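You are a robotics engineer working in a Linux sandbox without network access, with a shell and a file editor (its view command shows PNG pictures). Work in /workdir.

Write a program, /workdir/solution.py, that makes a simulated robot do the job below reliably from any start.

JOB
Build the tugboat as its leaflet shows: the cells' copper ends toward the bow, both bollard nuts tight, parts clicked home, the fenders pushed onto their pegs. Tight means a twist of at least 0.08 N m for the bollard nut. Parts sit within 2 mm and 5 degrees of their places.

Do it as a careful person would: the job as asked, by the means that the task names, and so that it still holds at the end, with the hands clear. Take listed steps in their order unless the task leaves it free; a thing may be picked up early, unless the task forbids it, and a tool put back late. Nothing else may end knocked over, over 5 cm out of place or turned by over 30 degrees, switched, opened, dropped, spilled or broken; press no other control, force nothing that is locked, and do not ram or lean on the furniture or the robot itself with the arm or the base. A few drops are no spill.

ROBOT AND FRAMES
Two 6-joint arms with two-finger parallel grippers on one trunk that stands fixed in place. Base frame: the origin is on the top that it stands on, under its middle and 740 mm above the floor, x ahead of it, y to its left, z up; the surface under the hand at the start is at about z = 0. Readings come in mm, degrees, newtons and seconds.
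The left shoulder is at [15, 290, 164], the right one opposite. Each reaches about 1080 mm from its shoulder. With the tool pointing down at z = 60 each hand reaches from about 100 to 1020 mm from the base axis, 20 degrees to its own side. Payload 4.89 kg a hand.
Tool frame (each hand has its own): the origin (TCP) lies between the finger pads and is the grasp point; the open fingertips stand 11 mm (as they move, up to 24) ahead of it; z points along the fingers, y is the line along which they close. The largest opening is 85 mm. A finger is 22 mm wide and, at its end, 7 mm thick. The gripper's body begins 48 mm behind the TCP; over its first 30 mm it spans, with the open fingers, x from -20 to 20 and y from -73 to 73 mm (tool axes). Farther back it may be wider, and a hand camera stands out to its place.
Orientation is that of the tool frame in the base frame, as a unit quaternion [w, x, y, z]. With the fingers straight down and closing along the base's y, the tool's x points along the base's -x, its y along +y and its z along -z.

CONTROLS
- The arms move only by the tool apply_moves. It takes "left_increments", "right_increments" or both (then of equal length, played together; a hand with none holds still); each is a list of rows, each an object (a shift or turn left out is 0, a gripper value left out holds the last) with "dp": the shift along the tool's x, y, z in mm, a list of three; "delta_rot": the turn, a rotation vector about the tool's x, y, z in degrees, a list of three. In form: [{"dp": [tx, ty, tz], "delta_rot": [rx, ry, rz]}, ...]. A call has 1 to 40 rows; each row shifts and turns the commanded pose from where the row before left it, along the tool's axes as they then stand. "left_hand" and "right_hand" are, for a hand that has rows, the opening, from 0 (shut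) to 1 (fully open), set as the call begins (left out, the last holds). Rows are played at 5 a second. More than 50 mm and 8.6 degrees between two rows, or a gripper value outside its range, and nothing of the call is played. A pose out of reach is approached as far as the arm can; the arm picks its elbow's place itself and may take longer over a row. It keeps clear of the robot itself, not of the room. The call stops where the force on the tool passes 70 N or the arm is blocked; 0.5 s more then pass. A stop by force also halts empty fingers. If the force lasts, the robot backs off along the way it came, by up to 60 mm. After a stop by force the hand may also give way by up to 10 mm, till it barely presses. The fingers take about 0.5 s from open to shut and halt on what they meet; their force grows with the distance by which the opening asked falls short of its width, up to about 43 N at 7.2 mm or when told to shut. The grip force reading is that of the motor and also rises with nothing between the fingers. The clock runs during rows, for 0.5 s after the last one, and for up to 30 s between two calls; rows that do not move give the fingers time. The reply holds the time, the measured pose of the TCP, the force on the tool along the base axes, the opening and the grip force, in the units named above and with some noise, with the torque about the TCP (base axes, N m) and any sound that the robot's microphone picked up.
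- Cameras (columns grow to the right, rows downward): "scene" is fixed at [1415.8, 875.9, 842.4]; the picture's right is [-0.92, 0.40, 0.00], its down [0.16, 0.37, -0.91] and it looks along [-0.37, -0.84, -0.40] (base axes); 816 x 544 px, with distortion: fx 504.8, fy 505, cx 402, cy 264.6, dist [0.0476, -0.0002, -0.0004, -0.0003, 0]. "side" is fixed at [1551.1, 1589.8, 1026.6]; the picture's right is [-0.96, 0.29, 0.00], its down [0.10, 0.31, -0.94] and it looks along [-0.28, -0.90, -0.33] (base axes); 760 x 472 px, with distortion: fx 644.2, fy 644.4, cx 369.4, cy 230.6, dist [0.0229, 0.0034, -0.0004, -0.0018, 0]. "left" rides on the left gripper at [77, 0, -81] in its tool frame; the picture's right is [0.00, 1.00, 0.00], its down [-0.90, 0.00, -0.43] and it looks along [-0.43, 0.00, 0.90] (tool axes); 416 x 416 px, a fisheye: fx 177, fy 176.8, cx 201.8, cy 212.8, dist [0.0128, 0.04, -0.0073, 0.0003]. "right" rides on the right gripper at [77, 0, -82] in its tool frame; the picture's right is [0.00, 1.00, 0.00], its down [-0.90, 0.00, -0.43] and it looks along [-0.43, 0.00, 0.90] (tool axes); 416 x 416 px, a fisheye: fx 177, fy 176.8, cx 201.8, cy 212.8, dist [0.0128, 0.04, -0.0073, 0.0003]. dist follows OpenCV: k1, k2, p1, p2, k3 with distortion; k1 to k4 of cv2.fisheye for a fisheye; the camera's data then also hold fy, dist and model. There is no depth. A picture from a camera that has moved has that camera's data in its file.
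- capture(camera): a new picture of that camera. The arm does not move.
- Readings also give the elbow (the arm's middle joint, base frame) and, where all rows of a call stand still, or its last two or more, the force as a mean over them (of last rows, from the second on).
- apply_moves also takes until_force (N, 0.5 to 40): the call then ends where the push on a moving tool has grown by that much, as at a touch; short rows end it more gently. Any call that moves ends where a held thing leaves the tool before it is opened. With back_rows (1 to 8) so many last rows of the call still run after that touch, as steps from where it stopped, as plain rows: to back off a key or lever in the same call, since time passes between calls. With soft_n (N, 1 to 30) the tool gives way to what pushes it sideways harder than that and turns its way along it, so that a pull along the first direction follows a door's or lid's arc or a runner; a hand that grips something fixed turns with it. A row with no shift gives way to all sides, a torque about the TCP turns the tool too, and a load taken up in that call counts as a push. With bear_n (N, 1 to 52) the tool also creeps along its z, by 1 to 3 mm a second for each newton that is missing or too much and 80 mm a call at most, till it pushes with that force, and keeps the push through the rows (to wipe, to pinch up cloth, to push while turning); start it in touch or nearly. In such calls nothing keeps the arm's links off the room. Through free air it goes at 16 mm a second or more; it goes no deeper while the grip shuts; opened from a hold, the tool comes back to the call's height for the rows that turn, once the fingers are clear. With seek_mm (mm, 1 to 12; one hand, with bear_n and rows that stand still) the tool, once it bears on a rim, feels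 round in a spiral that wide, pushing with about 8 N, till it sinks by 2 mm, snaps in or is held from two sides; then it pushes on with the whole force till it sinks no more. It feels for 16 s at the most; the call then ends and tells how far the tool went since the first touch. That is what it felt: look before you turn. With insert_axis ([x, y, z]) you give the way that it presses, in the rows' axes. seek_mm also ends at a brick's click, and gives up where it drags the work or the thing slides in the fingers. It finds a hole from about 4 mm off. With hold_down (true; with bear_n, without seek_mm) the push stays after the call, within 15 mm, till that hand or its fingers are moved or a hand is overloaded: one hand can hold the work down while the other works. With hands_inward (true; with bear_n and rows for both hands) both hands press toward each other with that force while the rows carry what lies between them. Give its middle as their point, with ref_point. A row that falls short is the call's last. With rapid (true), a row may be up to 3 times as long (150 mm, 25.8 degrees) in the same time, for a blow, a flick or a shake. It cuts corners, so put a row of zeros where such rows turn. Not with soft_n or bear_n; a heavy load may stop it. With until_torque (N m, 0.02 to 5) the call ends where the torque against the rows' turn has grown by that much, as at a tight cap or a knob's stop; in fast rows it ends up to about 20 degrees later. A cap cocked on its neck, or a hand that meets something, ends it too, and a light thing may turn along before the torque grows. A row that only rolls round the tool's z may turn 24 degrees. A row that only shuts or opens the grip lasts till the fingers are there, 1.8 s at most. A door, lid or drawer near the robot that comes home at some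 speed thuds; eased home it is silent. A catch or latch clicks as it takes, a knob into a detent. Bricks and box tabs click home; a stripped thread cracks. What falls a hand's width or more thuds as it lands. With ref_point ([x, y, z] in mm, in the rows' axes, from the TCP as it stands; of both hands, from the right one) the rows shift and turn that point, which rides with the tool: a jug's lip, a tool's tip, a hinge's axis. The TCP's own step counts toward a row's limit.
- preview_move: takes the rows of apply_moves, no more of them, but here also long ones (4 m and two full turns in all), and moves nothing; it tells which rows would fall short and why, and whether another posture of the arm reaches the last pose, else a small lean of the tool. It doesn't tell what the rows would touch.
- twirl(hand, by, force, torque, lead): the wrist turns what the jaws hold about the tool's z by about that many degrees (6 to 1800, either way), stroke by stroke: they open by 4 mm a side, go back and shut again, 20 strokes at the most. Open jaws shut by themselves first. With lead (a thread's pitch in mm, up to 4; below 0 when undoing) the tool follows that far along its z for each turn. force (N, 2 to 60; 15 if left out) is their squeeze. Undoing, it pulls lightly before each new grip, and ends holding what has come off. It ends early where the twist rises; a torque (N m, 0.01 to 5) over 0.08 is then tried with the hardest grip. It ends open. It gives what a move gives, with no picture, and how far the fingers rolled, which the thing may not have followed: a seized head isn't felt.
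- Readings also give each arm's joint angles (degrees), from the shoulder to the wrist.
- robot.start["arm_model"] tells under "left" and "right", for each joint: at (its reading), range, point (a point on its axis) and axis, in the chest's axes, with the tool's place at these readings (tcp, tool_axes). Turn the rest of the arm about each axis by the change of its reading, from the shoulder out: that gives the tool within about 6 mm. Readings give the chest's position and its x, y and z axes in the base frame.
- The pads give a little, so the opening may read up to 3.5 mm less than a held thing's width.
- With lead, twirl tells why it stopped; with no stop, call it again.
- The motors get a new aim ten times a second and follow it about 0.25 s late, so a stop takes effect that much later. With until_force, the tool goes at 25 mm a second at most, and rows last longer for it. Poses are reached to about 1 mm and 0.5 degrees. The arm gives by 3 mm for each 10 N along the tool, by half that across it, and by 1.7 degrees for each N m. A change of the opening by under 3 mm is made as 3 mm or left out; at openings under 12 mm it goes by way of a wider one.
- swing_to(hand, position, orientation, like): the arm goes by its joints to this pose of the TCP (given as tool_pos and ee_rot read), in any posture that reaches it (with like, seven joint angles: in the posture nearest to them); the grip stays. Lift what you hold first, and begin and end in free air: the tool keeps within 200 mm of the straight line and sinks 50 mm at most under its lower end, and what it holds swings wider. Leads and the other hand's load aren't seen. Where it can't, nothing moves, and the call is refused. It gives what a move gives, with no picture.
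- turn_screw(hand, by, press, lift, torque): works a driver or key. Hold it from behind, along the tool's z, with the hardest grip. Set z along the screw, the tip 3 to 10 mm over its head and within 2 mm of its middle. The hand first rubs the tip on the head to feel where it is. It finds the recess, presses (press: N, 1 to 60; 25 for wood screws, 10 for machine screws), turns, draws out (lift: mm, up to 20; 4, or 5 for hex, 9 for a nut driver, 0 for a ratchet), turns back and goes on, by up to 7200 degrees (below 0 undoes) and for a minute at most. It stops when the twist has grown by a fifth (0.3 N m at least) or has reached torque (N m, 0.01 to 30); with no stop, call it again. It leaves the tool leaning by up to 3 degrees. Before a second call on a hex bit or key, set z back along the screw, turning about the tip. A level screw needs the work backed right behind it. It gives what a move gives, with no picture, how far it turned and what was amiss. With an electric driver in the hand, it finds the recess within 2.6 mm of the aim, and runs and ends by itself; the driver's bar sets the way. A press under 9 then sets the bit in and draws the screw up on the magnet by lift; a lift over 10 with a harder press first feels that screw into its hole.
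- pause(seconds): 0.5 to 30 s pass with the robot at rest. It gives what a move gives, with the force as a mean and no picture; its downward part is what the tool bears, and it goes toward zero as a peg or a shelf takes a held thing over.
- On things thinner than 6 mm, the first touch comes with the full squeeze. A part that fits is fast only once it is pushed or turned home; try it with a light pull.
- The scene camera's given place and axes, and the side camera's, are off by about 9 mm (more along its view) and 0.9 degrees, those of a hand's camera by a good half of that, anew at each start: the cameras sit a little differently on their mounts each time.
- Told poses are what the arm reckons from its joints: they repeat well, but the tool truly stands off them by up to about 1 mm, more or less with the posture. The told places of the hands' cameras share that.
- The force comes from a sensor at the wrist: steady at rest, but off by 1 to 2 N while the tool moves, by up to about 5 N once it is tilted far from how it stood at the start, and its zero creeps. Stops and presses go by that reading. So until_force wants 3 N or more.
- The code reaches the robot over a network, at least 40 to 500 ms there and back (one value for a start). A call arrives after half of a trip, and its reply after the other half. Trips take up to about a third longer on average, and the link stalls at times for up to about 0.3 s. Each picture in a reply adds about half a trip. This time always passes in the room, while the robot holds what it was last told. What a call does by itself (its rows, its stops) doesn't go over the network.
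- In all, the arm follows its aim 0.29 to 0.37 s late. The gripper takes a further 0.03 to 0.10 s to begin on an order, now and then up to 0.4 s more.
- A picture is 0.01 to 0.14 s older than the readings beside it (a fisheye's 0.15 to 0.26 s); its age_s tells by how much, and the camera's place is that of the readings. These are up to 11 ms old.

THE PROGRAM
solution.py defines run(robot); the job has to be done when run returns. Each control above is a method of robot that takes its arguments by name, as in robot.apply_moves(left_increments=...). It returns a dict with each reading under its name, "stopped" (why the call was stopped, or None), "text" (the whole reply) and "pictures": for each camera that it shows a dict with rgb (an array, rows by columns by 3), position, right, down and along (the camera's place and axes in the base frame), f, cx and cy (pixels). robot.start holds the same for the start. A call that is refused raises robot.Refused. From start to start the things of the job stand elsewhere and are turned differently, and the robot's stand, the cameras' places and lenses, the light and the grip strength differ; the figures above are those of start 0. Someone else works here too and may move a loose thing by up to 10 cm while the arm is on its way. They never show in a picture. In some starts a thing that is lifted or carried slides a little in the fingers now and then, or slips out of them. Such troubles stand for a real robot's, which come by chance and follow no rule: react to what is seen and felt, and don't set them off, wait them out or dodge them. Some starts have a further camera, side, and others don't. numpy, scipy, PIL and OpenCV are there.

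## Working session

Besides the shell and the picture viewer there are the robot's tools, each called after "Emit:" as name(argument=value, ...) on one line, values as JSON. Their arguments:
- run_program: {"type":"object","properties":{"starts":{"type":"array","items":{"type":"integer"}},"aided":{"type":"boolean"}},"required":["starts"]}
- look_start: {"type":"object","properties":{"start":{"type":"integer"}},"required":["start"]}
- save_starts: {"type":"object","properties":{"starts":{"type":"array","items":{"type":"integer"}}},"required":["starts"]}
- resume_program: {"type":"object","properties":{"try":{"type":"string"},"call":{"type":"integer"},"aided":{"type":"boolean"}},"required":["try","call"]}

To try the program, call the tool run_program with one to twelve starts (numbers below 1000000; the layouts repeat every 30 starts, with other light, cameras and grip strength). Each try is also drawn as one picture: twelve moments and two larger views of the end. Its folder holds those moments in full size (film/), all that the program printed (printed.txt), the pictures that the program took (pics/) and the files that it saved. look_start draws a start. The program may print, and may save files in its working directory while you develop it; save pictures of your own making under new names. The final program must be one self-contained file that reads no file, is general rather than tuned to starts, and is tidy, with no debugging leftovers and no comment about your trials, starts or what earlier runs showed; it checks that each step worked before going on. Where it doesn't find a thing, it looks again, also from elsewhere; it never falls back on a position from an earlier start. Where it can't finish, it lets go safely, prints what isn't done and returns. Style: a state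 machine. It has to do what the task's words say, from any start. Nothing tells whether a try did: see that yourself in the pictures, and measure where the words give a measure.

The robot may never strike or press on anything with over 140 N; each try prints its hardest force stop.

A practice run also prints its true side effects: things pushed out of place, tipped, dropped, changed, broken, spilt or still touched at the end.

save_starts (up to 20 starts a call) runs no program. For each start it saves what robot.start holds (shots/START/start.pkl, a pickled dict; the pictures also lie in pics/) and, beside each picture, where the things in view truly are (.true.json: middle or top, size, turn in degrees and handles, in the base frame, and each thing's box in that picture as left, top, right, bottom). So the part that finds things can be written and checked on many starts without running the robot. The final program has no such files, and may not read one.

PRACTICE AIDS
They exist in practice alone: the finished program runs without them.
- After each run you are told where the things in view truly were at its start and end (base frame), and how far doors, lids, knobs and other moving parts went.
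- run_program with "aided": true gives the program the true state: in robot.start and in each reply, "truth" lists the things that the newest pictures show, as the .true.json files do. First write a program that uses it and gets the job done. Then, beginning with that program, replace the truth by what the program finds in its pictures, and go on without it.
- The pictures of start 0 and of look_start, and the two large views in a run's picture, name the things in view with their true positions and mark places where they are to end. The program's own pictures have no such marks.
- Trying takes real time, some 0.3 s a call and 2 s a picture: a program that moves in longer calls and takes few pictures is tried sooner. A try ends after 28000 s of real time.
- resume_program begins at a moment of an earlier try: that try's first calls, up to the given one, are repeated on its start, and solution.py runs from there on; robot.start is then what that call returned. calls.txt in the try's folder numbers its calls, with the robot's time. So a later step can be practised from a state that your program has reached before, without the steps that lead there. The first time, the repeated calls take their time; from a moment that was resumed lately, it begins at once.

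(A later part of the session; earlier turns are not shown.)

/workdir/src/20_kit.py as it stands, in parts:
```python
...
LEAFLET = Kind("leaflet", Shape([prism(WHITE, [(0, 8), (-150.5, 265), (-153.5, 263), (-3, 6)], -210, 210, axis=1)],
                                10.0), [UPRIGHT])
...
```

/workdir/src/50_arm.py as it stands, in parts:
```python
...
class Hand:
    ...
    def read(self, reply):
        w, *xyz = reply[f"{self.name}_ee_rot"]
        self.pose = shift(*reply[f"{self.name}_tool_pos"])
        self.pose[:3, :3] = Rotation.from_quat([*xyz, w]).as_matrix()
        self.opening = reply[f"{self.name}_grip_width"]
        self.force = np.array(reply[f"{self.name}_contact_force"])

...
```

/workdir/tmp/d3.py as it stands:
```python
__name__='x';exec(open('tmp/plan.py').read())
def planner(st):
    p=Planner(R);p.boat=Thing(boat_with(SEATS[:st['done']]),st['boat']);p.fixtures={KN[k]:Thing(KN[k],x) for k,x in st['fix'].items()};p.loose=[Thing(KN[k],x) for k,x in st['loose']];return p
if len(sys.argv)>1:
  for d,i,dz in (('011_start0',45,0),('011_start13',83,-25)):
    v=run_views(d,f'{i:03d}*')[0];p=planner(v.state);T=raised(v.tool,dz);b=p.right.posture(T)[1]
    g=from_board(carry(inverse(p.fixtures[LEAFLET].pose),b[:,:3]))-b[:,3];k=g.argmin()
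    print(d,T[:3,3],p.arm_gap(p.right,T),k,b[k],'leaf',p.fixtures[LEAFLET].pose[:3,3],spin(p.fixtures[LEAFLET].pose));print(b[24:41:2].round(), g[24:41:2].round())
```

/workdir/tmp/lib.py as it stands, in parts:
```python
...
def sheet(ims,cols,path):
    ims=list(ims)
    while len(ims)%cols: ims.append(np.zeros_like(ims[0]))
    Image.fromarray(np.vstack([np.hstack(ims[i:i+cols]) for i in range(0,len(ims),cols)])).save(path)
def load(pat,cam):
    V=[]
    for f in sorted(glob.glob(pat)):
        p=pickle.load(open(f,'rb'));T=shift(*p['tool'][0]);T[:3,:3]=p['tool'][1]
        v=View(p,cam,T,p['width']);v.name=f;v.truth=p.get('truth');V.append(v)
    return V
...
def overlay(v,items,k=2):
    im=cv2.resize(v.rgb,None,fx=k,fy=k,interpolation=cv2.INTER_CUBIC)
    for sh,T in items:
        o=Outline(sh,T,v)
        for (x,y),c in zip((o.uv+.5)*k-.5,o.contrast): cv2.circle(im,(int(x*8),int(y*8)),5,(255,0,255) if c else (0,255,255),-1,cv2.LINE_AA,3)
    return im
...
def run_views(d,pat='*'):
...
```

```bash
cd /workdir; sed -n '/^== 6/,$p' runs/014_start26/trace.txt | cut -c1-210 | head -150
```

```text
== 6 bow nut call 347 t700
  examine>pick v92 cpu3 nut [673.6 123.6  16.8] up [0.01, -0.02, 1.0] dtrue [-0.6 -0.6  1.2] tilt 0
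    feel6 l at [673.1 123.5  37.3] F[ 0.2 -0.1 -0.6] w31.2  
  pick>route v95 cpu1 l tilt 2 yaw 126 load [ 0.4  0.  20.6] ry [  0. 180.   0.]
  align>insert v96 cpu1 l tilt 0 yaw 82 load [ 0.4  0.  20.6] slip -0.02/0.65 [-0.6 -0.   0.2] [ 0.  11.7  0. ] boat [460.1 -54.7] 89.9 dtrue [ 0.2 -0.5 -0.9]
    feel4.0 l err [ 0.2 -0.   7.7] F[ 0.3 -0.7 -0.9] w18.7 row 4 (left hand): TOUCH 
    bear5 l err [ 0.4 -0.1  4.2] F[-0.4  0.5  4.6] w18.7  
  insert>start_nut v98 cpu0 
    twirl l err [ 0.3 -0.   2.7] F[ 0.5 -0.2 -0.8] w28.8  {'fingers rolled': 450.0, 'strokes': 4}
  start_nut>tighten v98 cpu0 
    feel4.0 r at [ 459.9 -127.9   82. ] F[-0.7 -0.8  0.2] w0.0 row 4 (right hand): TOUCH 
    bear10 r at [ 460.1 -127.9   81.8] F[-3.  -1.2 10.1] w0.0  
    twirl l err [0.5 0.2 0.2] F[ 0.3 -0.7 -0.5] w28.8  {'fingers rolled': 1070.0, 'strokes': 7}
    twirl l err [ 0.9 -0.  -0.4] F[ 0.2 -0.8 -1. ] w29.3 the twist at the wrist rose to the torque asked for {'fingers rolled': 756.0, 'strokes': 7}
  tighten>check v98 cpu0 
  check>tick_off v98 cpu1 off [-0.2 -0.3 -1.2] ang 1.5 share 0.62 true [-0.4  0.2 -0.7]
== 7 stern nut call 392 t943
  examine>pick v100 cpu3 nut [572.6 119.8  17.4] up [-0.0, 0.0, 1.0] dtrue [ 0.4 -0.8  0.6] tilt 0
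    feel6 r at [572.8 120.4  38. ] F[-1.1 -0.2 -0.5] w30.7  
  pick>route v103 cpu1 r tilt 0 yaw 71 load [ 0.6  0.  20.7] ry [180.   0.   0.]
  align>insert v104 cpu1 r tilt 0 yaw 85 load [ 0.6  0.  20.7] slip 0.12/0.62 [-0.2 -0.  -2. ] [-0.   4.4 -0. ] boat [459.9 -53.7] 90.4 dtrue [ 0.6 -0.2 -1.9]
    feel4.0 r err [-0.1 -0.9  2.8] F[-1.3  0.1 -0.3] w18.7 row 5 (right hand): TOUCH 
    bear5 r err [-0.1 -1.   2.7] F[-2.7 -0.5  4.6] w18.7  
  insert>start_nut v106 cpu0 
    twirl r err [-1.5 -0.9  1.9] F[-1.  -0.6 -1.3] w28.1  {'fingers rolled': 450.0, 'strokes': 4}
  start_nut>tighten v106 cpu0 
    feel4.0 l at [459.4   8.8  85.8] F[ 1.4 -1.  -1.2] w0.0 row 4 (left hand): TOUCH 
    bear10 l at [459.5   8.9  85.5] F[-1.3  1.  10.4] w0.0  
    twirl r err [-2.4 -0.5  0.6] F[-0.3 -0.6 -1. ] w28.1  {'fingers rolled': 1030.0, 'strokes': 7}
    twirl r err [-2.5 -0.9  0. ] F[-1.4 -0.6 -1. ] w28.3 the twist at the wrist rose to the torque asked for {'fingers rolled': 807.0, 'strokes': 7}
  tighten>check v106 cpu1 
  check>tick_off v106 cpu1 off [ 0.2 -0.6 -0.4] ang 4.4 share 0.64 true [-0.4 -1.1  0.3]
== 8 winch call 434 t1181
  examine>pick v108 cpu4 winch [618.7 267.2  16.4] up [-0.94, -0.32, -0.07] dtrue [-0.7 -0.2 -0.4] tilt 93
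    feel6 l at [630.1 272.9  33.2] F[ 0.4  0.1 -1. ] w42.5  
  pick>route v111 cpu1 l tilt 45 yaw -18 load [-3.9  0.  20.8] ry [  -0. -127.   -0.]
    feel3.5 l at [586.5 131.7  35. ] F[ 1.4 -1.5 -3.7] w30.0 row 6 (left hand): TOUCH 
  lay_down>examine v112 cpu0 
  examine>pick v112 cpu4 winch [586.6 113.9  21.6] up [-0.0, -0.0, 1.0] dtrue [ 0.4 -0.9  0.4] tilt 0
    feel6 l at [585.4 114.2  38.3] F[ 0.6 -0.3 -1.3] w42.0  
  pick>route v115 cpu1 l tilt 0 yaw -91 load [ 0.  0. 17.] ry [180.   0.   0.]
  align>insert v116 cpu1 l tilt 3 yaw 90 load [-0.2 -0.  15.4] slip 0.08/0.46 [-0.3  0.   0.7] [ 0.   0.2 -0. ] boat [462.3 -55.5] 89.6 dtrue [-0.7 -0.6  1.8]
    feel4.0 l err [ 0.2 -0.1  5.4] F[ 0.2 -0.9 -0.3] w30.0 row 3 (left hand): TOUCH 
    bear30 l err [-0.2 -0.1  4.8] F[-4.2  3.  29.4] w30.0  
    bear30seek l err [5.3 0.9 1.9] F[-4.7 -3.6  5.2] w30.0  {'the left tool went since the first touch': [-1.3, 5.5, -3.0]}
  insert>check v118 cpu0 
  check>press v118 cpu1 off [ 0.4 -0.4  0.5] ang 2.9 share 0.45 true [-0.4 -1.1  0.3]
    feel4.0 r at [ 462.3 -109.7  103.6] F[-0.1 -0.3  1.1] w0.0 row 5 (right hand): TOUCH 
    bear48.0 r at [ 462.8 -109.   102. ] F[-10.3  -3.1  46.5] w0.0  {'heard': 'snap'}
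  press>check v120 cpu0 
  check>tick_off v120 cpu1 off [ 0.2  0.  -0.2] ang 4.0 share 0.41 true [ 0.1 -0.3 -0.7]
== 9 cabin call 502 t1343
  examine>pick v122 cpu5 cabin [420.4 209.7  28.7] up [0.0, 0.0, 1.0] dtrue [-0.4 -0.7  0.3] tilt 0
    feel6 l at [419.9 210.1  37. ] F[ 0.1 -1.4 -1. ] w67.9  
  pick>route v125 cpu0 l tilt 0 yaw 47 load [-0.5  0.   9.6] ry [180.   0.  -0.]
  align>insert v126 cpu1 l tilt 0 yaw -88 load [-0.5 -0.   9.6] slip 0.08/0.38 [0.3 0.  1.9] [-0.   0.2 -0. ] boat [460.9 -50.9] 92.6 dtrue [ 1.5  0.2 -0.5]
    feel4.0 l err [-0.2  0.1  8.8] F[-0.6 -1.  -1. ] w55.9 row 3 (left hand): TOUCH 
    bear30 l err [-0.9  0.  -1.4] F[-6.7  0.7 29.6] w55.9  {'heard': 'snap'}
  insert>check v128 cpu0 
  check>tick_off v128 cpu1 off [-0.3 -0.2 -2. ] ang 0.8 share 0.58 true [-0.2  0.7 -1. ]
== 10 smokestack call 538 t1418
  examine>pick v130 cpu2 smokestack [529.  254.4  21.6] up [-0.98, -0.18, -0.02] dtrue [-1.  -0.4  0.4] tilt 91
    feel6 l at [537.  259.3  36.1] F[ 1.  -1.2 -1.4] w37.9  
  pick>route v133 cpu1 l tilt 47 yaw 34 load [-4.   0.  17.3] ry [166.   0. -69.]
    feel3.5 l at [444.3 210.4  41.3] F[ 1.3 -0.7 -1.9] w25.7 row 6 (left hand): TOUCH 
  lay_down>examine v134 cpu0 
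  examine>pick v134 cpu2 smokestack [431.6 203.5  31. ] up [-0.0, 0.0, 1.0] dtrue [-0.6 -0.5 -0. ] tilt 0
    feel6 l at [431.7 203.8  43.7] F[ 0.6 -1.3 -0.8] w38.4  
  pick>route v137 cpu0 l tilt 0 yaw -160 load [-0.2  0.  12.9] ry [180.   0.   0.]
  align>insert v138 cpu1 l tilt 0 yaw -99 load [-0.2  0.  12.9] slip 0.09/0.74 [-0.3  0.   1.1] [ 0.   0.8 -0. ] boat [461.5 -49.9] 92.5 dtrue [-0.7  0.4 -0.5]
    feel4.0 l err [0.3 0.  6.8] F[-0.7 -0.9 -1.1] w25.9 row 4 (left hand): TOUCH 
    bear30 l err [-0.1 -0.1 -0.4] F[-5.9  5.  30.4] w25.9  
  insert>check v140 cpu0 
  check>press v140 cpu1 off [-0.1 -0.7 -1. ] ang 1.1 share 0.87 true [-1.1  0.3 -0.2]
    feel4.0 l at [462.1 -63.6 154. ] F[ 0.4 -1.  -0.5] w0.0 row 6 (left hand): TOUCH 
    bear48.0 l at [462.2 -63.6 152.6] F[-5.3  5.4 48.1] w0.0  {'heard': 'snap'}
  press>check v142 cpu0 
  check>tick_off v142 cpu1 off [ 0.  -0.3 -2.3] ang 2.2 share 0.85 true [-0.6  0.5 -1.2]
== 11 wheelhouse call 601 t1552
  examine>pick v144 cpu5 wheelhouse [504.1 104.8  26. ] up [0.0, 0.0, 1.0] dtrue [-0.1 -0.8  0. ] tilt 0
    feel6 l at [504.3 104.9  40. ] F[-0.1 -0.8 -0.9] w54.5  
  pick>route v147 cpu1 l tilt 0 yaw -8 load [ 0.1  0.  13.8] ry [180.   0.   0.]
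  align>lay_down v148 cpu0 l tilt 0 yaw -87 load [-0.3  0.  18.2] slip 0.37/0.10 [-0.4  0.   4.4] [-0.   3.5  0. ] boat [461.9 -50.3] 92.6 dtrue [ 0.7  0.1 -2.3]
    feel3.5 l at [546.   59.   43.3] F[ 0.3 -0.2 -0.2] w42.0  
  lay_down>examine v149 cpu0 
  examine>pick v149 cpu5 wheelhouse [544.7  58.3  26. ] up [0.0, -0.0, 1.0] dtrue [-0.7 -0.3  0. ] tilt 0
    feel6 l at [544.1  58.2  39.5] F[ 0.7 -1.4 -0.8] w54.5  
  pick>route v152 cpu1 l tilt 0 yaw 30 load [-0.1  0.  13.9] ry [180.   0.  -0.]
  align>lay_down v153 cpu0 l tilt 0 yaw -88 load [ 0.1 -0.  16.3] slip 0.23/0.35 [ 0.2 -0.   2.4] [-0.   2.1  0. ] boat [461.9 -50.3] 92.6 dtrue [-0.   0.2 -1.8]
    feel3.5 l at [545.5  59.1  40.6] F[ 1.1 -0.9 -1.4] w42.0  
  lay_down>examine v154 cpu0 
  examine>pick v154 cpu5 wheelhouse [544.9  59.   26. ] up [0.0, -0.0, 1.0] dtrue [ 0.1 -1.   0. ] tilt 0
    feel6 l at [545.3  58.3  39.6] F[ 0.7 -0.7 -1.1] w54.5  
  pick>route v157 cpu1 l tilt 0 yaw 29 load [ 0.2  0.  13.8] ry [180.   0.  -0.]
  align>lay_down v158 cpu0 l tilt 0 yaw -87 load [-0.   0.  15.7] slip 0.23/0.34 [-0.2  0.   1.9] [-0.   4.5  0. ] boat [461.9 -50.3] 92.6 dtrue [ 0.5  0.1 -1.9]
    feel3.5 l at [545.6  60.2  41.1] F[ 0.7 -0.6 -0.5] w42.0  
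  lay_down>examine v159 cpu0 
  examine>pick v159 cpu5 wheelhouse [543.7  59.1  26. ] up [-0.0, -0.0, 1.0] dtrue [-0.7 -0.1  0. ] tilt 0
    feel6 l at [544.   59.2  39.7] F[ 0.2 -1.2 -0.7] w54.5  
  pick>route v162 cpu1 l tilt 0 yaw 29 load [ 0.5  0.  14.1] ry [180.   0.  -0.]
  align>lay_down v163 cpu0 l tilt 0 yaw -87 load [ 0.6  0.  16.4] slip 0.25/0.31 [0.  0.  2.3] [-0.   3.2 -0. ] boat [461.9 -50.3] 92.6 dtrue [ 1.   0.3 -2.1]
    feel3.5 l at [545.6  59.6  41.8] F[ 1.3 -1.  -1.6] w42.0  
  lay_down>examine v164 cpu0 
  examine>pick v164 cpu5 wheelhouse [544.   58.9  26. ] up [0.0, -0.0, 1.0] dtrue [0.  0.1 0. ] tilt 0
    feel6 l at [543.9  59.4  39.2] F[ 1.  -0.7 -1. ] w54.5  
  pick>route v167 cpu1 l tilt 0 yaw 30 load [ 0.6  0.  13.6] ry [180.   0.   0.]
  align>insert v168 cpu1 l tilt 1 yaw -87 load [ 0.6  0.  13.6] slip 0.18/0.25 [-0.8  0.   2.8] [-0.   1.4  0. ] boat [462.  -50.1] 92.7 dtrue [0.7 0.2 0.2]
    feel4.0 l err [-0.4 -0.2  3.9] F[ 0.7 -1.3 -0.8] w42.0 row 3 (left hand): TOUCH 
    bear30 l err [-0.8  0.   3.3] F[-5.5  3.3 29. ] w42.0  
    bear30seek l err [ 2.4 -5.2 -1.8] F[1.8 3.6 3.9] w42.0  {'the left tool went since the first touch': [5.3, 3.9, 0.1], 'heard': 'snap'}
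  insert>check v170 cpu0 
  check>tick_off v170 cpu1 off [-0.1 -0.5 -1.5] ang 1.0 share 0.26 true [-0.2  0.1 -1.3]
== 12 stack ring call 723 t1836
  examine>choose v172 cpu2 fender [629.4 170.6  14.6] up [-0.0, -0.0, 1.0] dtrue [-169.4 -426.6   12.4] tilt 90
== 12 stack ring call 729 t1848
  survey>choose v175 cpu5 
== 12 stack ring call 769 t1906
  examine>choose v193 cpu2 fender [629.2 170.6  14.6] up [-0.0, -0.0, 1.0] dtrue [-169.2 -426.6   12.4] tilt 90
== 12 stack ring call 777 t1928
  survey>choose v196 cpu5 
== 12 stack ring call 817 t1983
  examine>choose v214 cpu2 fender [629.5 171.   14.6] up [-0.0, 0.0, 1.0] dtrue [-169.5 -427.    12.4] tilt 90
== 12 stack ring call 825 t2006
  survey>choose v217 cpu5 
== 12 stack ring call 866 t2062
  examine>choose v235 cpu2 fender [629.4 170.6  14.6] up [-0.0, 0.0, 1.0] dtrue [-169.4 -426.6   12.4] tilt 90
== 12 stack ring call 874 t2084
  survey>choose v238 cpu5 
== 12 stack ring call 914 t2139
  examine>choose v256 cpu2 fender [629.4 170.6  14.6] up [-0.0, -0.0, 1.0] dtrue [-169.4 -426.6   12.4] tilt 90
== 12 stack ring call 922 t2162
  survey>choose v259 cpu5 
== 12 stack ring call 962 t2220
  examine>choose v277 cpu2 fender [629.3 170.8  14.6] up [-0.0, 0.0, 1.0] dtrue [-169.3 -426.8   12.4] tilt 90
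== 12 stack ring call 970 t2243
  survey>choose v280 cpu5 
== 12 stack ring call 1009 t2296
  examine>choose v298 cpu2 fender [629.4 170.6  14.6] up [-0.0, 0.0, 1.0] dtrue [-169.4 -426.6   12.4] tilt 90
== 12 stack ring call 1017 t2318
  survey>choose v301 cpu5 
== 12 stack ring call 1058 t2376
  examine>choose v319 cpu2 fender [629.4 170.7  14.6] up [-0.0, 0.0, 1.0] dtrue [-169.4 -426.7   12.4] tilt 90
== 12 stack ring call 1067 t2400
  set_down>None v322 cpu0 
    feel4.0 l at [275.6 227.1 140.5] F[-1.4 -0.4 -0.6] w0.0  
    feel25 l at [272.9 192.6 141.2] F[-0.6  1.  -0.5] w0.0  
  put_leaflet_back>None v322 cpu0 leaflet [318.3 -23.6] -4.3
  withdraw>None v324 cpu0 
```

View /workdir/runs/014_start26/film.png

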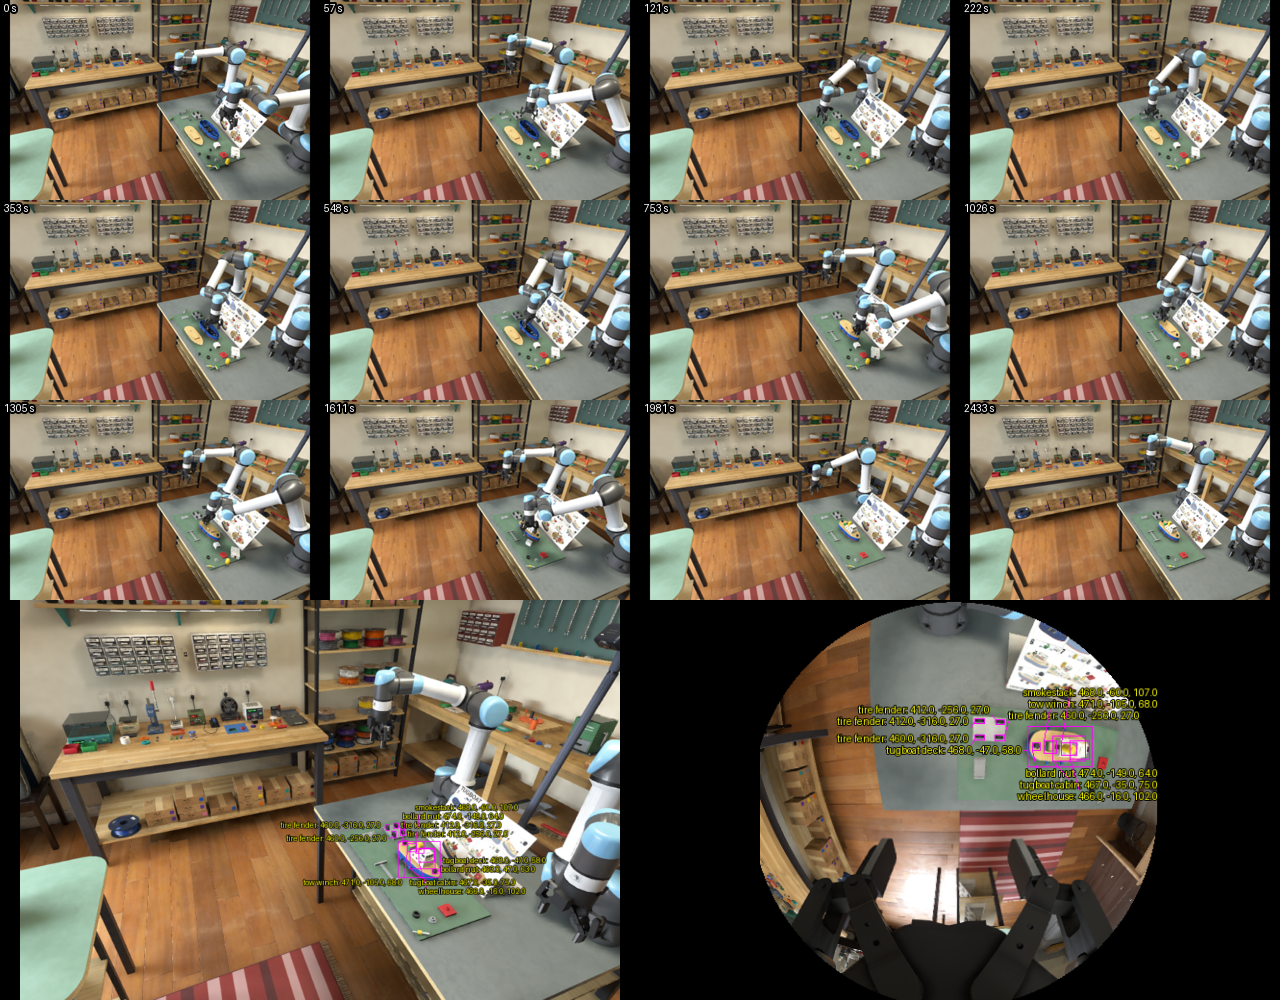

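```bash
cd /workdir && for s in 5 13; do echo "#### $s"; grep -v "^    feel\|^    bear" runs/014_start$s/trace.txt | cut -c1-200 | tail -42; done; echo "#### 6"; cut -c1-200 runs/014_start6/trace.txt | sed -n '/^== 4/,$p' | head -40; grep -h make_room runs/014_start26/trace.txt
```

```text
#### 5
== 4 motor call 311 t554
  examine>pick v87 cpu5 motor [ 509.2 -175.1   17. ] up [0.0, 0.0, 1.0] dtrue [-0.2  0.1 -0. ] tilt 0
  pick>route v90 cpu1 r tilt 0 yaw -83 load [-3.9  0.  23.8] ry [180.   0.  -0.]
  align>insert v91 cpu2 r tilt 0 yaw -90 load [-3.9  0.  23.8] slip 0.12/0.61 [-1.3  0.   2.6] [-0.   0.3  0. ] boat [460.5  -6.7] 90.1 dtrue [0.4 0.5 0.5]
  insert>check v93 cpu0 
  check>press v93 cpu1 off [-0.3 -1.   0.5] ang 0.9 share 0.59 true [-0.6 -0.2  0.9]
  press>check v95 cpu0 
  check>tick_off v95 cpu1 off [-0.5 -0.4 -0.5] ang 1.7 share 0.54 true [-0.9 -0.2 -0.1]
== 5 deck call 360 t632
  examine>pick v97 cpu4 deck [610.8 -11.5  25.6] up [0.0, 0.01, 1.0] dtrue [-0.8  1.5  0.4] tilt 0
  pick>route v100 cpu1 r tilt 1 yaw 90 load [-0.3  0.  19.2] ry [  0. 180.   0.]
  align>insert v101 cpu1 r tilt 0 yaw 91 load [-0.3 -0.  19.2] slip 0.03/0.95 [ 0.1 -0.   1. ] [ 0.  -0.2  0. ] boat [461.2  -5.6] 90.4 dtrue [-1.5 -0.3 -0.6]
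  insert>check v103 cpu0 
  check>press v103 cpu1 off [-0.2 -0.2 -0.7] ang 0.8 share 1.01 true [ 1.3 -0.2 -0.4]
  press>check v105 cpu0 
  check>tick_off v105 cpu1 off [-0.2 -0.2 -0.9] ang 0.5 share 1.00 true [ 2.  -0.4 -0.4]
== 6 bow nut call 410 t713
  make_room TROUBLE Trouble('no free way for the right hand') t713 v107
  recover>choose v107 cpu0 
== 6 bow nut call 411 t716
  make_room TROUBLE Trouble('no free way for the right hand') t716 v107
  recover>choose v107 cpu0 
== 6 bow nut call 412 t719
  make_room TROUBLE Trouble('no free way for the right hand') t719 v107
  recover>choose v107 cpu0 
== 6 bow nut call 412 t719
  make_room TROUBLE Trouble('no free way for the right hand') t719 v107
  recover>choose v107 cpu0 
== 6 bow nut call 412 t719
  make_room TROUBLE Trouble('no free way for the right hand') t719 v107
  recover>choose v107 cpu0 
== 6 bow nut call 412 t719
  make_room TROUBLE Trouble('no free way for the right hand') t719 v107
  recover>choose v107 cpu0 
== 6 bow nut call 412 t719
  make_room TROUBLE Trouble('no free way for the right hand') t719 v107
  recover>choose v107 cpu0 
== 6 bow nut call 412 t719
  make_room TROUBLE Trouble('no free way for the right hand') t719 v107
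  set_down>None v107 cpu0 
  put_leaflet_back TROUBLE Trouble('no free way for the right hand') t719 v107
  withdraw>None v107 cpu0 
#### 13
  recover>choose v63 cpu0 
== 1 aft slug call 208 t410
  examine TROUBLE Trouble('no free way for the right hand') t410 v63
  recover>choose v63 cpu0 
== 1 aft slug call 208 t410
  examine TROUBLE Trouble('no free way for the right hand') t410 v63
  recover>choose v63 cpu0 
== 1 aft slug call 208 t410
  examine TROUBLE Trouble('no free way for the right hand') t410 v63
  recover>choose v63 cpu0 
== 1 aft slug call 208 t410
  examine TROUBLE Trouble('no free way for the right hand') t410 v63
  recover>choose v63 cpu0 
== 1 aft slug call 208 t410
  examine TROUBLE Trouble('no free way for the right hand') t410 v63
  recover>choose v63 cpu0 
== 1 aft slug call 208 t410
  examine TROUBLE Trouble('no free way for the right hand') t410 v63
  recover>choose v63 cpu0 
== 1 aft slug call 208 t410
  examine TROUBLE Trouble('no free way for the right hand') t410 v63
  recover>choose v63 cpu0 
== 1 aft slug call 208 t410
  examine TROUBLE Trouble('no free way for the right hand') t410 v63
  recover>choose v63 cpu0 
== 1 aft slug call 208 t410
  examine TROUBLE Trouble('no free way for the right hand') t410 v63
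  recover>choose v63 cpu0 
== 1 aft slug call 208 t410
  examine TROUBLE Trouble('no free way for the right hand') t410 v63
  recover>choose v63 cpu0 
== 1 aft slug call 208 t410
  examine TROUBLE Trouble('no free way for the right hand') t410 v63
  recover>choose v63 cpu0 
== 1 aft slug call 208 t410
  examine TROUBLE Trouble('no free way for the right hand') t410 v63
  recover>choose v63 cpu0 
== 1 aft slug call 208 t410
  examine TROUBLE Trouble('no free way for the right hand') t410 v63
  set_down>None v63 cpu0 
  put_leaflet_back>None v63 cpu1 leaflet [286.8 -87.5] -1.7
  withdraw>None v67 cpu0 
#### 6
== 4 motor call 296 t560
  examine>hunt v82 cpu2 motor [ 693.1 -281.5   10.5] up [0.42, -0.01, 0.91] dtrue [-0.1 -0.5 -0.5] tilt 25
   LEANT ['the right upper arm leant on something, up to 36 N '] 579.9 [479.4, 499.9, 299.0] [834.7, -345.7, 136.2]
    go r at [ 834.7 -345.7  136.2] F[-0.2  0.  -0.3] w85.1  {'the right upper arm leant on something, up to 36 N': ''}
   LEANT ['the right upper arm leant on something, up to 34 N '] 581.3 [479.6, 499.5, 299.0] [834.4, -346.2, 151.9]
    go r at [ 834.4 -346.2  151.9] F[ 0.1  0.3 -0.4] w85.1  {'the right upper arm leant on something, up to 34 N': ''}
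   LEANT ['the right upper arm leant on something, up to 5 N '] 583.1 [479.4, 499.7, 299.0] [784.4, -216.1, 154.2]
    go r at [ 784.4 -216.1  154.2] F[-0.4 -0.8  1. ] w85.1  {'the right upper arm leant on something, up to 5 N': ''}
  hunt>examine v85 cpu5 motor [ 695.1 -282.6    8.5] up [0.01, 0.02, 1.0] dtrue [-0.1 -0.4  1.5] tilt 25
  examine>hunt v89 cpu2 motor [ 696.  -281.6    8. ] up [0.02, 0.01, 1.0] dtrue [-1.  -1.4  2. ] tilt 25
   LEANT ['the right upper arm leant on something, up to 22 N '] 609.8 [479.5, 499.8, 299.0] [837.4, -347.4, 135.9]
    go r at [ 837.4 -347.4  135.9] F[-0.4 -0.1  0. ] w85.1  {'the right upper arm leant on something, up to 22 N': ''}
   LEANT ['the right upper arm leant on something, up to 20 N '] 611.2 [479.5, 499.6, 299.0] [837.6, -347.5, 153.0]
    go r at [ 837.6 -347.5  153. ] F[ 0.   0.2 -0.7] w85.1  {'the right upper arm leant on something, up to 20 N': ''}
   LEANT ['the right upper arm leant on something, up to 11 N '] 613.0 [479.3, 499.8, 299.0] [785.4, -217.9, 152.2]
    go r at [ 785.4 -217.9  152.2] F[-0.8 -0.8  1.2] w85.1  {'the right upper arm leant on something, up to 11 N': ''}
  hunt>examine v92 cpu5 motor [ 696.2 -282.5    8.1] up [0.01, 0.01, 1.0] dtrue [-1.2 -0.5  1.9] tilt 25
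  examine>hunt v96 cpu2 motor [ 696.3 -281.9    8.1] up [0.02, 0.0, 1.0] dtrue [-1.3 -1.1  1.9] tilt 25
   LEANT ['the right upper arm leant on something, up to 28 N '] 639.7 [479.5, 499.8, 299.0] [838.7, -347.3, 135.2]
    go r at [ 838.7 -347.3  135.2] F[-0.3  0.2 -0.1] w85.1  {'the right upper arm leant on something, up to 28 N': ''}
   LEANT ['the right upper arm leant on something, up to 20 N '] 641.1 [479.5, 499.6, 299.0] [839.3, -347.5, 153.4]
    go r at [ 839.3 -347.5  153.4] F[ 0.2  0.1 -0.6] w85.1  {'the right upper arm leant on something, up to 20 N': ''}
   LEANT ['the right upper arm leant on something, up to 11 N '] 642.9 [479.3, 499.8, 299.0] [786.8, -217.7, 152.5]
    go r at [ 786.8 -217.7  152.5] F[-0.5 -0.5  1.2] w85.1  {'the right upper arm leant on something, up to 11 N': ''}
  hunt>examine v99 cpu5 motor [ 696.6 -282.7    8. ] up [0.02, 0.01, 1.0] dtrue [-1.6 -0.3  2. ] tilt 25
  examine>hunt v103 cpu2 motor [ 696.  -282.     8.1] up [0.01, 0.01, 1.0] dtrue [-1.  -1.   1.9] tilt 25
   LEANT ['the right upper arm leant on something, up to 23 N '] 670.0 [479.4, 499.8, 299.0] [838.9, -348.4, 135.0]
    go r at [ 838.9 -348.4  135. ] F[-0.5 -0.2 -0.1] w85.1  {'the right upper arm leant on something, up to 23 N': ''}
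   LEANT ['the right upper arm leant on something, up to 21 N '] 671.4 [479.5, 499.6, 299.0] [838.8, -348.2, 152.8]
    go r at [ 838.8 -348.2  152.8] F[-0.1  0.1 -0.4] w85.1  {'the right upper arm leant on something, up to 21 N': ''}
   LEANT ['the right upper arm leant on something, up to 12 N '] 673.2 [479.5, 499.6, 299.0] [787.1, -218.4, 153.0]
    go r at [ 787.1 -218.4  153. ] F[-0.2 -0.8  0.9] w85.1  {'the right upper arm leant on something, up to 12 N': ''}
  hunt>examine v106 cpu5 motor [ 696.8 -282.7    7.8] up [0.02, 0.02, 1.0] dtrue [-0.8 -0.3  2.2] tilt 25
  examine>hunt v110 cpu2 motor [ 696.5 -282.2    8. ] up [0.01, 0.01, 1.0] dtrue [-0.5 -0.8  2. ] tilt 25
   LEANT ['the right upper arm leant on something, up to 20 N '] 700.1 [479.5, 499.7, 299.0] [839.2, -347.4, 135.7]
    go r at [ 839.2 -347.4  135.7] F[-0.3 -0.1  0.3] w85.1  {'the right upper arm leant on something, up to 20 N': ''}
   LEANT ['the right upper arm leant on something, up to 19 N '] 701.6 [479.5, 499.6, 299.0] [839.1, -347.1, 152.6]
    go r at [ 839.1 -347.1  152.6] F[ 0.4 -0.3 -0.7] w85.1  {'the right upper arm leant on something, up to 19 N': ''}
   LEANT ['the right upper arm leant on something, up to 10 N '] 703.4 [479.4, 499.7, 299.0] [786.9, -218.5, 154.0]
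    go r at [ 786.9 -218.5  154. ] F[ 0.5 -0.9  1. ] w85.1  {'the right upper arm leant on something, up to 10 N': ''}
  make_room>choose v56 cpu1 leaflet [321.1 -10. ] -4.7
```

```bash
cd /workdir && export OMP_NUM_THREADS=1 OPENBLAS_NUM_THREADS=1; cat tmp/d7.py | head -30; grep -h "calibrate\|make_room\|put_leaf" runs/014_start{5,6,13}/trace.txt | grep -v TROUBLE; echo; sed -n '/^== 1/,$p' runs/014_start13/trace.txt | cut -c1-200 | head -24; echo; grep -h -B2 "seek" runs/01[124]*/trace.txt | grep "seek\|==" | cut -c1-170 | head -30
```

```text
import sys;sys.argv=sys.argv[:1];exec(open('tmp/d3.py').read())
def builder(st):
    p=Builder(R);p.done=st['done'];p.boat=Thing(boat_with(SEATS[:st['done']]),st['boat']);p.fixtures={KN[k]:Thing(KN[k],x) for k,x in st['fix'].items()};p.loose=[Thing(KN[k],x) for k,x in st['loose']];return p
if __name__!='y':
  for d in ('013_start0','013_start11','013_start15','013_start17','013_start21','013_start26','012_start13','012_start5','012_start6'):
    st=run_views(d,'04[0-5]*')[0].state;st['fix']=run_views(d,'020*')[0].state['fix'];st['done']=0;p=builder(st);t0=time.time();by=p.slide_needed();L=p.fixtures[LEAFLET].pose
    print(d,len(p.loose),'leaf',L[:2,3].round(),'by',by,'%.1fs'%(time.time()-t0),[round(float(p.arm_gap(p.right,stance(t.middle+20*EZ,0),slid=by))) for t in p.loose if t.middle[1]<-100 and np.isfinite(p.arm_gap(p.right,stance(t.middle+20*EZ,0)))])
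    for h,a,b in ((p.right,0,by),(p.left,by,0)):
        tool=shift(-72,h.side*210,130)@turn(EY,55)@stance((0,0,0),-90*h.side,-10,(-11,0,tip_lead(0)-15));r=[]
        for s in (a,b):
            T=L@shift(y=s)@tool;po=h.posture(T);g=from_board(carry(inverse(L),po[1][:,:3])-s*EY)-po[1][:,3]
            r+=[round(po[0]),round(g[:-8].min()),round(p.arm_gap(h,L@shift(y=s+18*h.side)@tool@shift(z=-70),slid=s))]
        print('    ',h.name,r,end='')
    print()
  find_hull>calibrate v0 cpu10 
  calibrate>survey v4 cpu10 leaflet [320.2 -50.8] -0.2
  make_room>choose v36 cpu1 leaflet [303.4   3.8] -2.0
  find_hull>calibrate v0 cpu10 
  calibrate>survey v4 cpu10 leaflet [ 333.8 -100.8] 4.0
  make_room>choose v60 cpu0 leaflet [316.5   1.4] 3.0
  find_hull>calibrate v0 cpu10 
  calibrate>survey v4 cpu10 leaflet [318.7 -93.9] -3.4
  make_room>choose v36 cpu1 leaflet [303.2 -22.1] -5.7
  put_leaflet_back>None v63 cpu1 leaflet [286.8 -87.5] -1.7

== 1 aft slug call 182 t348
  examine>pick v54 cpu3 slug [ 584.7 -176.6   20. ] up [-0.0, 0.0, 1.0] dtrue [-0.7  0.6 -0. ] tilt 0
  pick TROUBLE Trouble('no free way for the left hand') t369 v57
  recover>choose v57 cpu0 
== 1 aft slug call 191 t369
  examine>pick v57 cpu3 slug [ 584.7 -176.7   20. ] up [-0.0, 0.0, 1.0] dtrue [-0.7  0.7 -0. ] tilt 0
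  pick TROUBLE Trouble('no free way for the right hand') t383 v60
  recover>choose v60 cpu0 
== 1 aft slug call 199 t389
  examine>pick v60 cpu3 slug [ 584.9 -176.7   20. ] up [-0.0, 0.0, 1.0] dtrue [-0.9  0.7  0. ] tilt 0
  pick TROUBLE Trouble('no free way for the left hand') t410 v63
  recover>choose v63 cpu0 
== 1 aft slug call 208 t410
  examine TROUBLE Trouble('no free way for the right hand') t410 v63
  recover>choose v63 cpu0 
== 1 aft slug call 208 t410
  examine TROUBLE Trouble('no free way for the right hand') t410 v63
  recover>choose v63 cpu0 
== 1 aft slug call 208 t410
  examine TROUBLE Trouble('no free way for the right hand') t410 v63
  recover>choose v63 cpu0 
== 1 aft slug call 208 t410
  examine TROUBLE Trouble('no free way for the right hand') t410 v63
  recover>choose v63 cpu0 

    bear20seek r err [0.1 0.4 6.9] F[ 3.9 -3.1  6.9] w20.0  {'the right tool went since the first touch': [-0.9, 0.0, -2.1]}
    bear20seek r err [ 2.8 -0.4  6.6] F[-4.4  1.6  7.5] w20.0  {'the right tool went since the first touch': [0.4, 2.7, -2.7]}
    bear30seek r err [-1.  -3.6 -1.9] F[0.9 7.1 4.7] w20.0  {'the right tool went since the first touch': [3.3, -1.2, -5.1]}
    bear30seek r err [0.9 0.6 2.9] F[ 0.1 -3.5  8.3] w19.8  {'the right tool went since the first touch': [-0.7, 0.2, -1.3]}
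    bear30seek l err [5.3 0.9 1.9] F[-4.7 -3.6  5.2] w30.0  {'the left tool went since the first touch': [-1.3, 5.5, -3.0]}
    bear30seek l err [ 2.4 -5.2 -1.8] F[1.8 3.6 3.9] w42.0  {'the left tool went since the first touch': [5.3, 3.9, 0.1], 'heard': 'snap'}
```

```bash
cd /workdir && export OMP_NUM_THREADS=1 OPENBLAS_NUM_THREADS=1; cat > tmp/t1.py <<'E'
exec(open('tmp/lib.py').read())
ims=[]
for d,idx,nxt in (('014_start6',(60,61),62),('014_start13',(36,37),38),('014_start13',(63,64),None)):
    V=[run_views(d,f'{i:03d}*')[0] for i in idx]
    L=run_views(d,f'{nxt:03d}*')[0].state['fix']['leaflet'] if nxt else V[0].state['fix']['leaflet']
    print(d,[v.name for v in V],L[:3,3],V[0].state['fix']['leaflet'][:3,3],V[0].tool[:3,3])
    ims+=[overlay(v,[(LEAFLET.shape,L)],1) for v in V]
sheet(ims,3,'tmp/a.png')
E
python tmp/t1.py
```

```text
014_start6 ['v060_r_make_room', 'v061_r_make_room'] [316.52   1.44   0.  ] [326.75  -1.02   0.  ] [ 460.5 -150.8  300.8]
014_start13 ['v036_r_make_room', 'v037_r_make_room'] [311.29 -15.04   0.  ] [323.35 -15.77   0.  ] [ 460.2 -165.4  300.5]
014_start13 ['v063_l_put_leaflet_back', 'v064_l_put_leaflet_back'] [296.1  -93.15   0.  ] [296.1  -93.15   0.  ] [459.8  55.7 299.1]
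```

View /workdir/tmp/a.png

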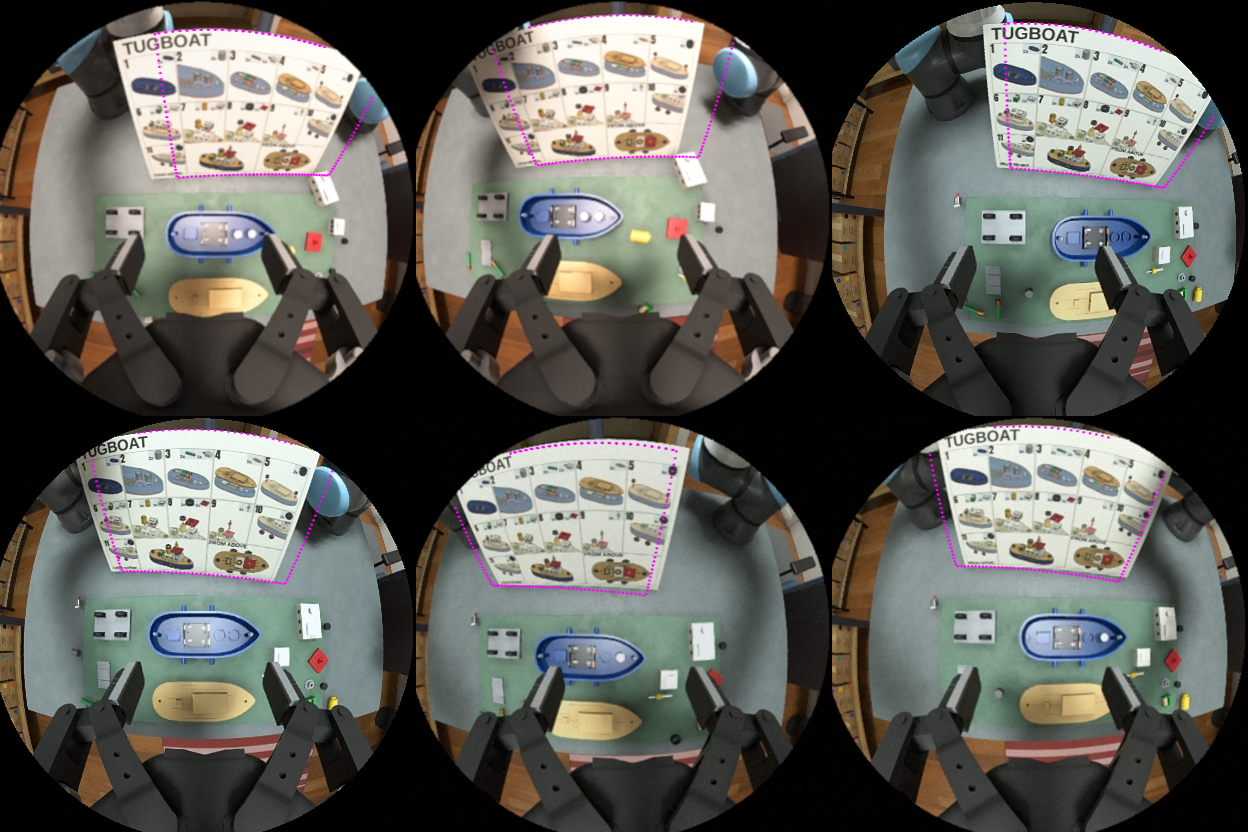

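```bash
cd /workdir && export OMP_NUM_THREADS=1 OPENBLAS_NUM_THREADS=1; cat tmp/d3.py | head -20; python - <<'E'
import pickle,glob
s=pickle.load(open(sorted(glob.glob('/workdir/shots/*/start.pkl'))[0],'rb'))
for k,v in s['arm_model']['right'].items(): print(k,v)
E
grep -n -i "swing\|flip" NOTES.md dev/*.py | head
```

```text
__name__='x';exec(open('tmp/plan.py').read())
def planner(st):
    p=Planner(R);p.boat=Thing(boat_with(SEATS[:st['done']]),st['boat']);p.fixtures={KN[k]:Thing(KN[k],x) for k,x in st['fix'].items()};p.loose=[Thing(KN[k],x) for k,x in st['loose']];return p
if len(sys.argv)>1:
  for d,i,dz in (('011_start0',45,0),('011_start13',83,-25)):
    v=run_views(d,f'{i:03d}*')[0];p=planner(v.state);T=raised(v.tool,dz);b=p.right.posture(T)[1]
    g=from_board(carry(inverse(p.fixtures[LEAFLET].pose),b[:,:3]))-b[:,3];k=g.argmin()
    print(d,T[:3,3],p.arm_gap(p.right,T),k,b[k],'leaf',p.fixtures[LEAFLET].pose[:3,3],spin(p.fixtures[LEAFLET].pose));print(b[24:41:2].round(), g[24:41:2].round())
at [-6.07, -14.1, 0.0, 112.71, 98.57, 89.97, -6.05]
range [[-170.0, 170.0], [-95.0, 112.0], [0.0, 0.0], [2.0, 164.0], [-66.0, 273.0], [-170.0, 170.0], [-175.0, 175.0]]
point [[60.0, -420.0, 0.0], [74.6, -282.8, 0.0], [74.6, -282.8, 0.0], [-42.2, -402.1, 412.2], [343.2, -443.1, 353.6], [356.6, -316.8, 353.6], [456.0, -327.3, 253.5]]
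axis [[0.0, 0.0, 1.0], [0.1057, 0.9944, 0.0], [0.0, 0.0, 0.0], [0.1057, 0.9944, 0.0], [-0.1057, -0.9944, 0.0], [-0.9944, 0.1057, 0.0007], [-0.0006, 0.0005, -1.0]]
slides [False, False, False, False, False, False, False]
tcp [455.9, -327.2, 111.5]
tool_axes [[-1.0, 0.0003, 0.0006], [0.0003, 1.0, 0.0005], [-0.0006, 0.0005, -1.0]]
```

```bash
cd /workdir && export OMP_NUM_THREADS=1 OPENBLAS_NUM_THREADS=1; sed -n '186,212p' runs/014_start13/calls.txt | cut -c1-220; cat tmp/plan.py | head -20; ls runs/014_start13 | head -20
```

```text
186 355.8 s apply_moves
187 355.9 s capture
188 359.5 s apply_moves
189 359.6 s capture
190 366.0 s apply_moves
191 369.2 s apply_moves
192 374.8 s apply_moves
193 374.9 s capture
194 376.2 s apply_moves
195 379.4 s apply_moves
196 379.5 s capture
197 383.2 s apply_moves
198 383.3 s capture
199 389.4 s apply_moves
200 391.1 s apply_moves
201 391.2 s capture
202 392.5 s apply_moves
203 395.7 s apply_moves
204 395.8 s capture
205 399.5 s apply_moves
206 399.6 s capture
207 407.0 s apply_moves
208 410.2 s apply_moves
209 415.3 s apply_moves
210 419.3 s apply_moves
211 424.7 s apply_moves
212 426.1 s apply_moves
exec(open('tmp/lib.py').read())
PARTS=[k for g in ALIKE for k in g];KN={k.name:k for k in PARTS+[WORKMAT,BENCHTOP,LEAFLET]}
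class R: start=pickle.load(open('shots/0/start.pkl','rb'))
def scene(d):
    f=f'tmp/scene_{d}.pkl'
    if not os.path.exists(f):
        V=run_views(d,'*survey')[:18];st=V[-1].state
        others=[(HULL.shape,st['boat'])]+[(KN[k].shape,p) for k,p in st['fix'].items()]
        patch=Patch(V,st['fix']['mat'][:2,3]+[10,0],(200,480),others)
        T=take_stock(Counter(s.kind for s in SEATS),patch,st['fix']['mat'],others)
        st['loose']=[(t.kind.name,level_out(t,nearest(V,t.middle,4),others)) for t in T]
        pickle.dump(st,open(f,'wb'))
    st=pickle.load(open(f,'rb'));p=Planner(R)
    p.boat=Thing(HULL,st['boat']);p.fixtures={KN[k]:Thing(KN[k],x) for k,x in st['fix'].items()};p.loose=[Thing(KN[k],x) for k,x in st['loose']]
    return p
def desc(p,h,t): return f"t{slant(t):.0f} g{min(99,p.arm_gap(h,t)):.0f}"
def work(d):
    p=scene(d);out=[d+f' hull {p.boat.pose[:2,3].round()} leaf {p.fixtures[LEAFLET].pose[:2,3].round()}']
    for i,seat in enumerate(SEATS):
        p.boat.kind=boat_with(SEATS[:i]);part=[t for t in p.loose if t.kind is seat.kind][0];s=seat.name[-9:];t0=time.time()
c0093_0.st
c0115_0.st
c0182_1.st
c0191_1.st
c0199_1.st
c0208_1.st
calls.txt
film
film.png
pics
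printed.txt
solution.py
trace.txt
v000_l_find_hull.pkl
v001_l_find_hull.pkl
v002_r_find_hull.pkl
v003_r_find_hull.pkl
v004_l_calibrate.pkl
v005_l_calibrate.pkl
v006_l_calibrate.pkl
```

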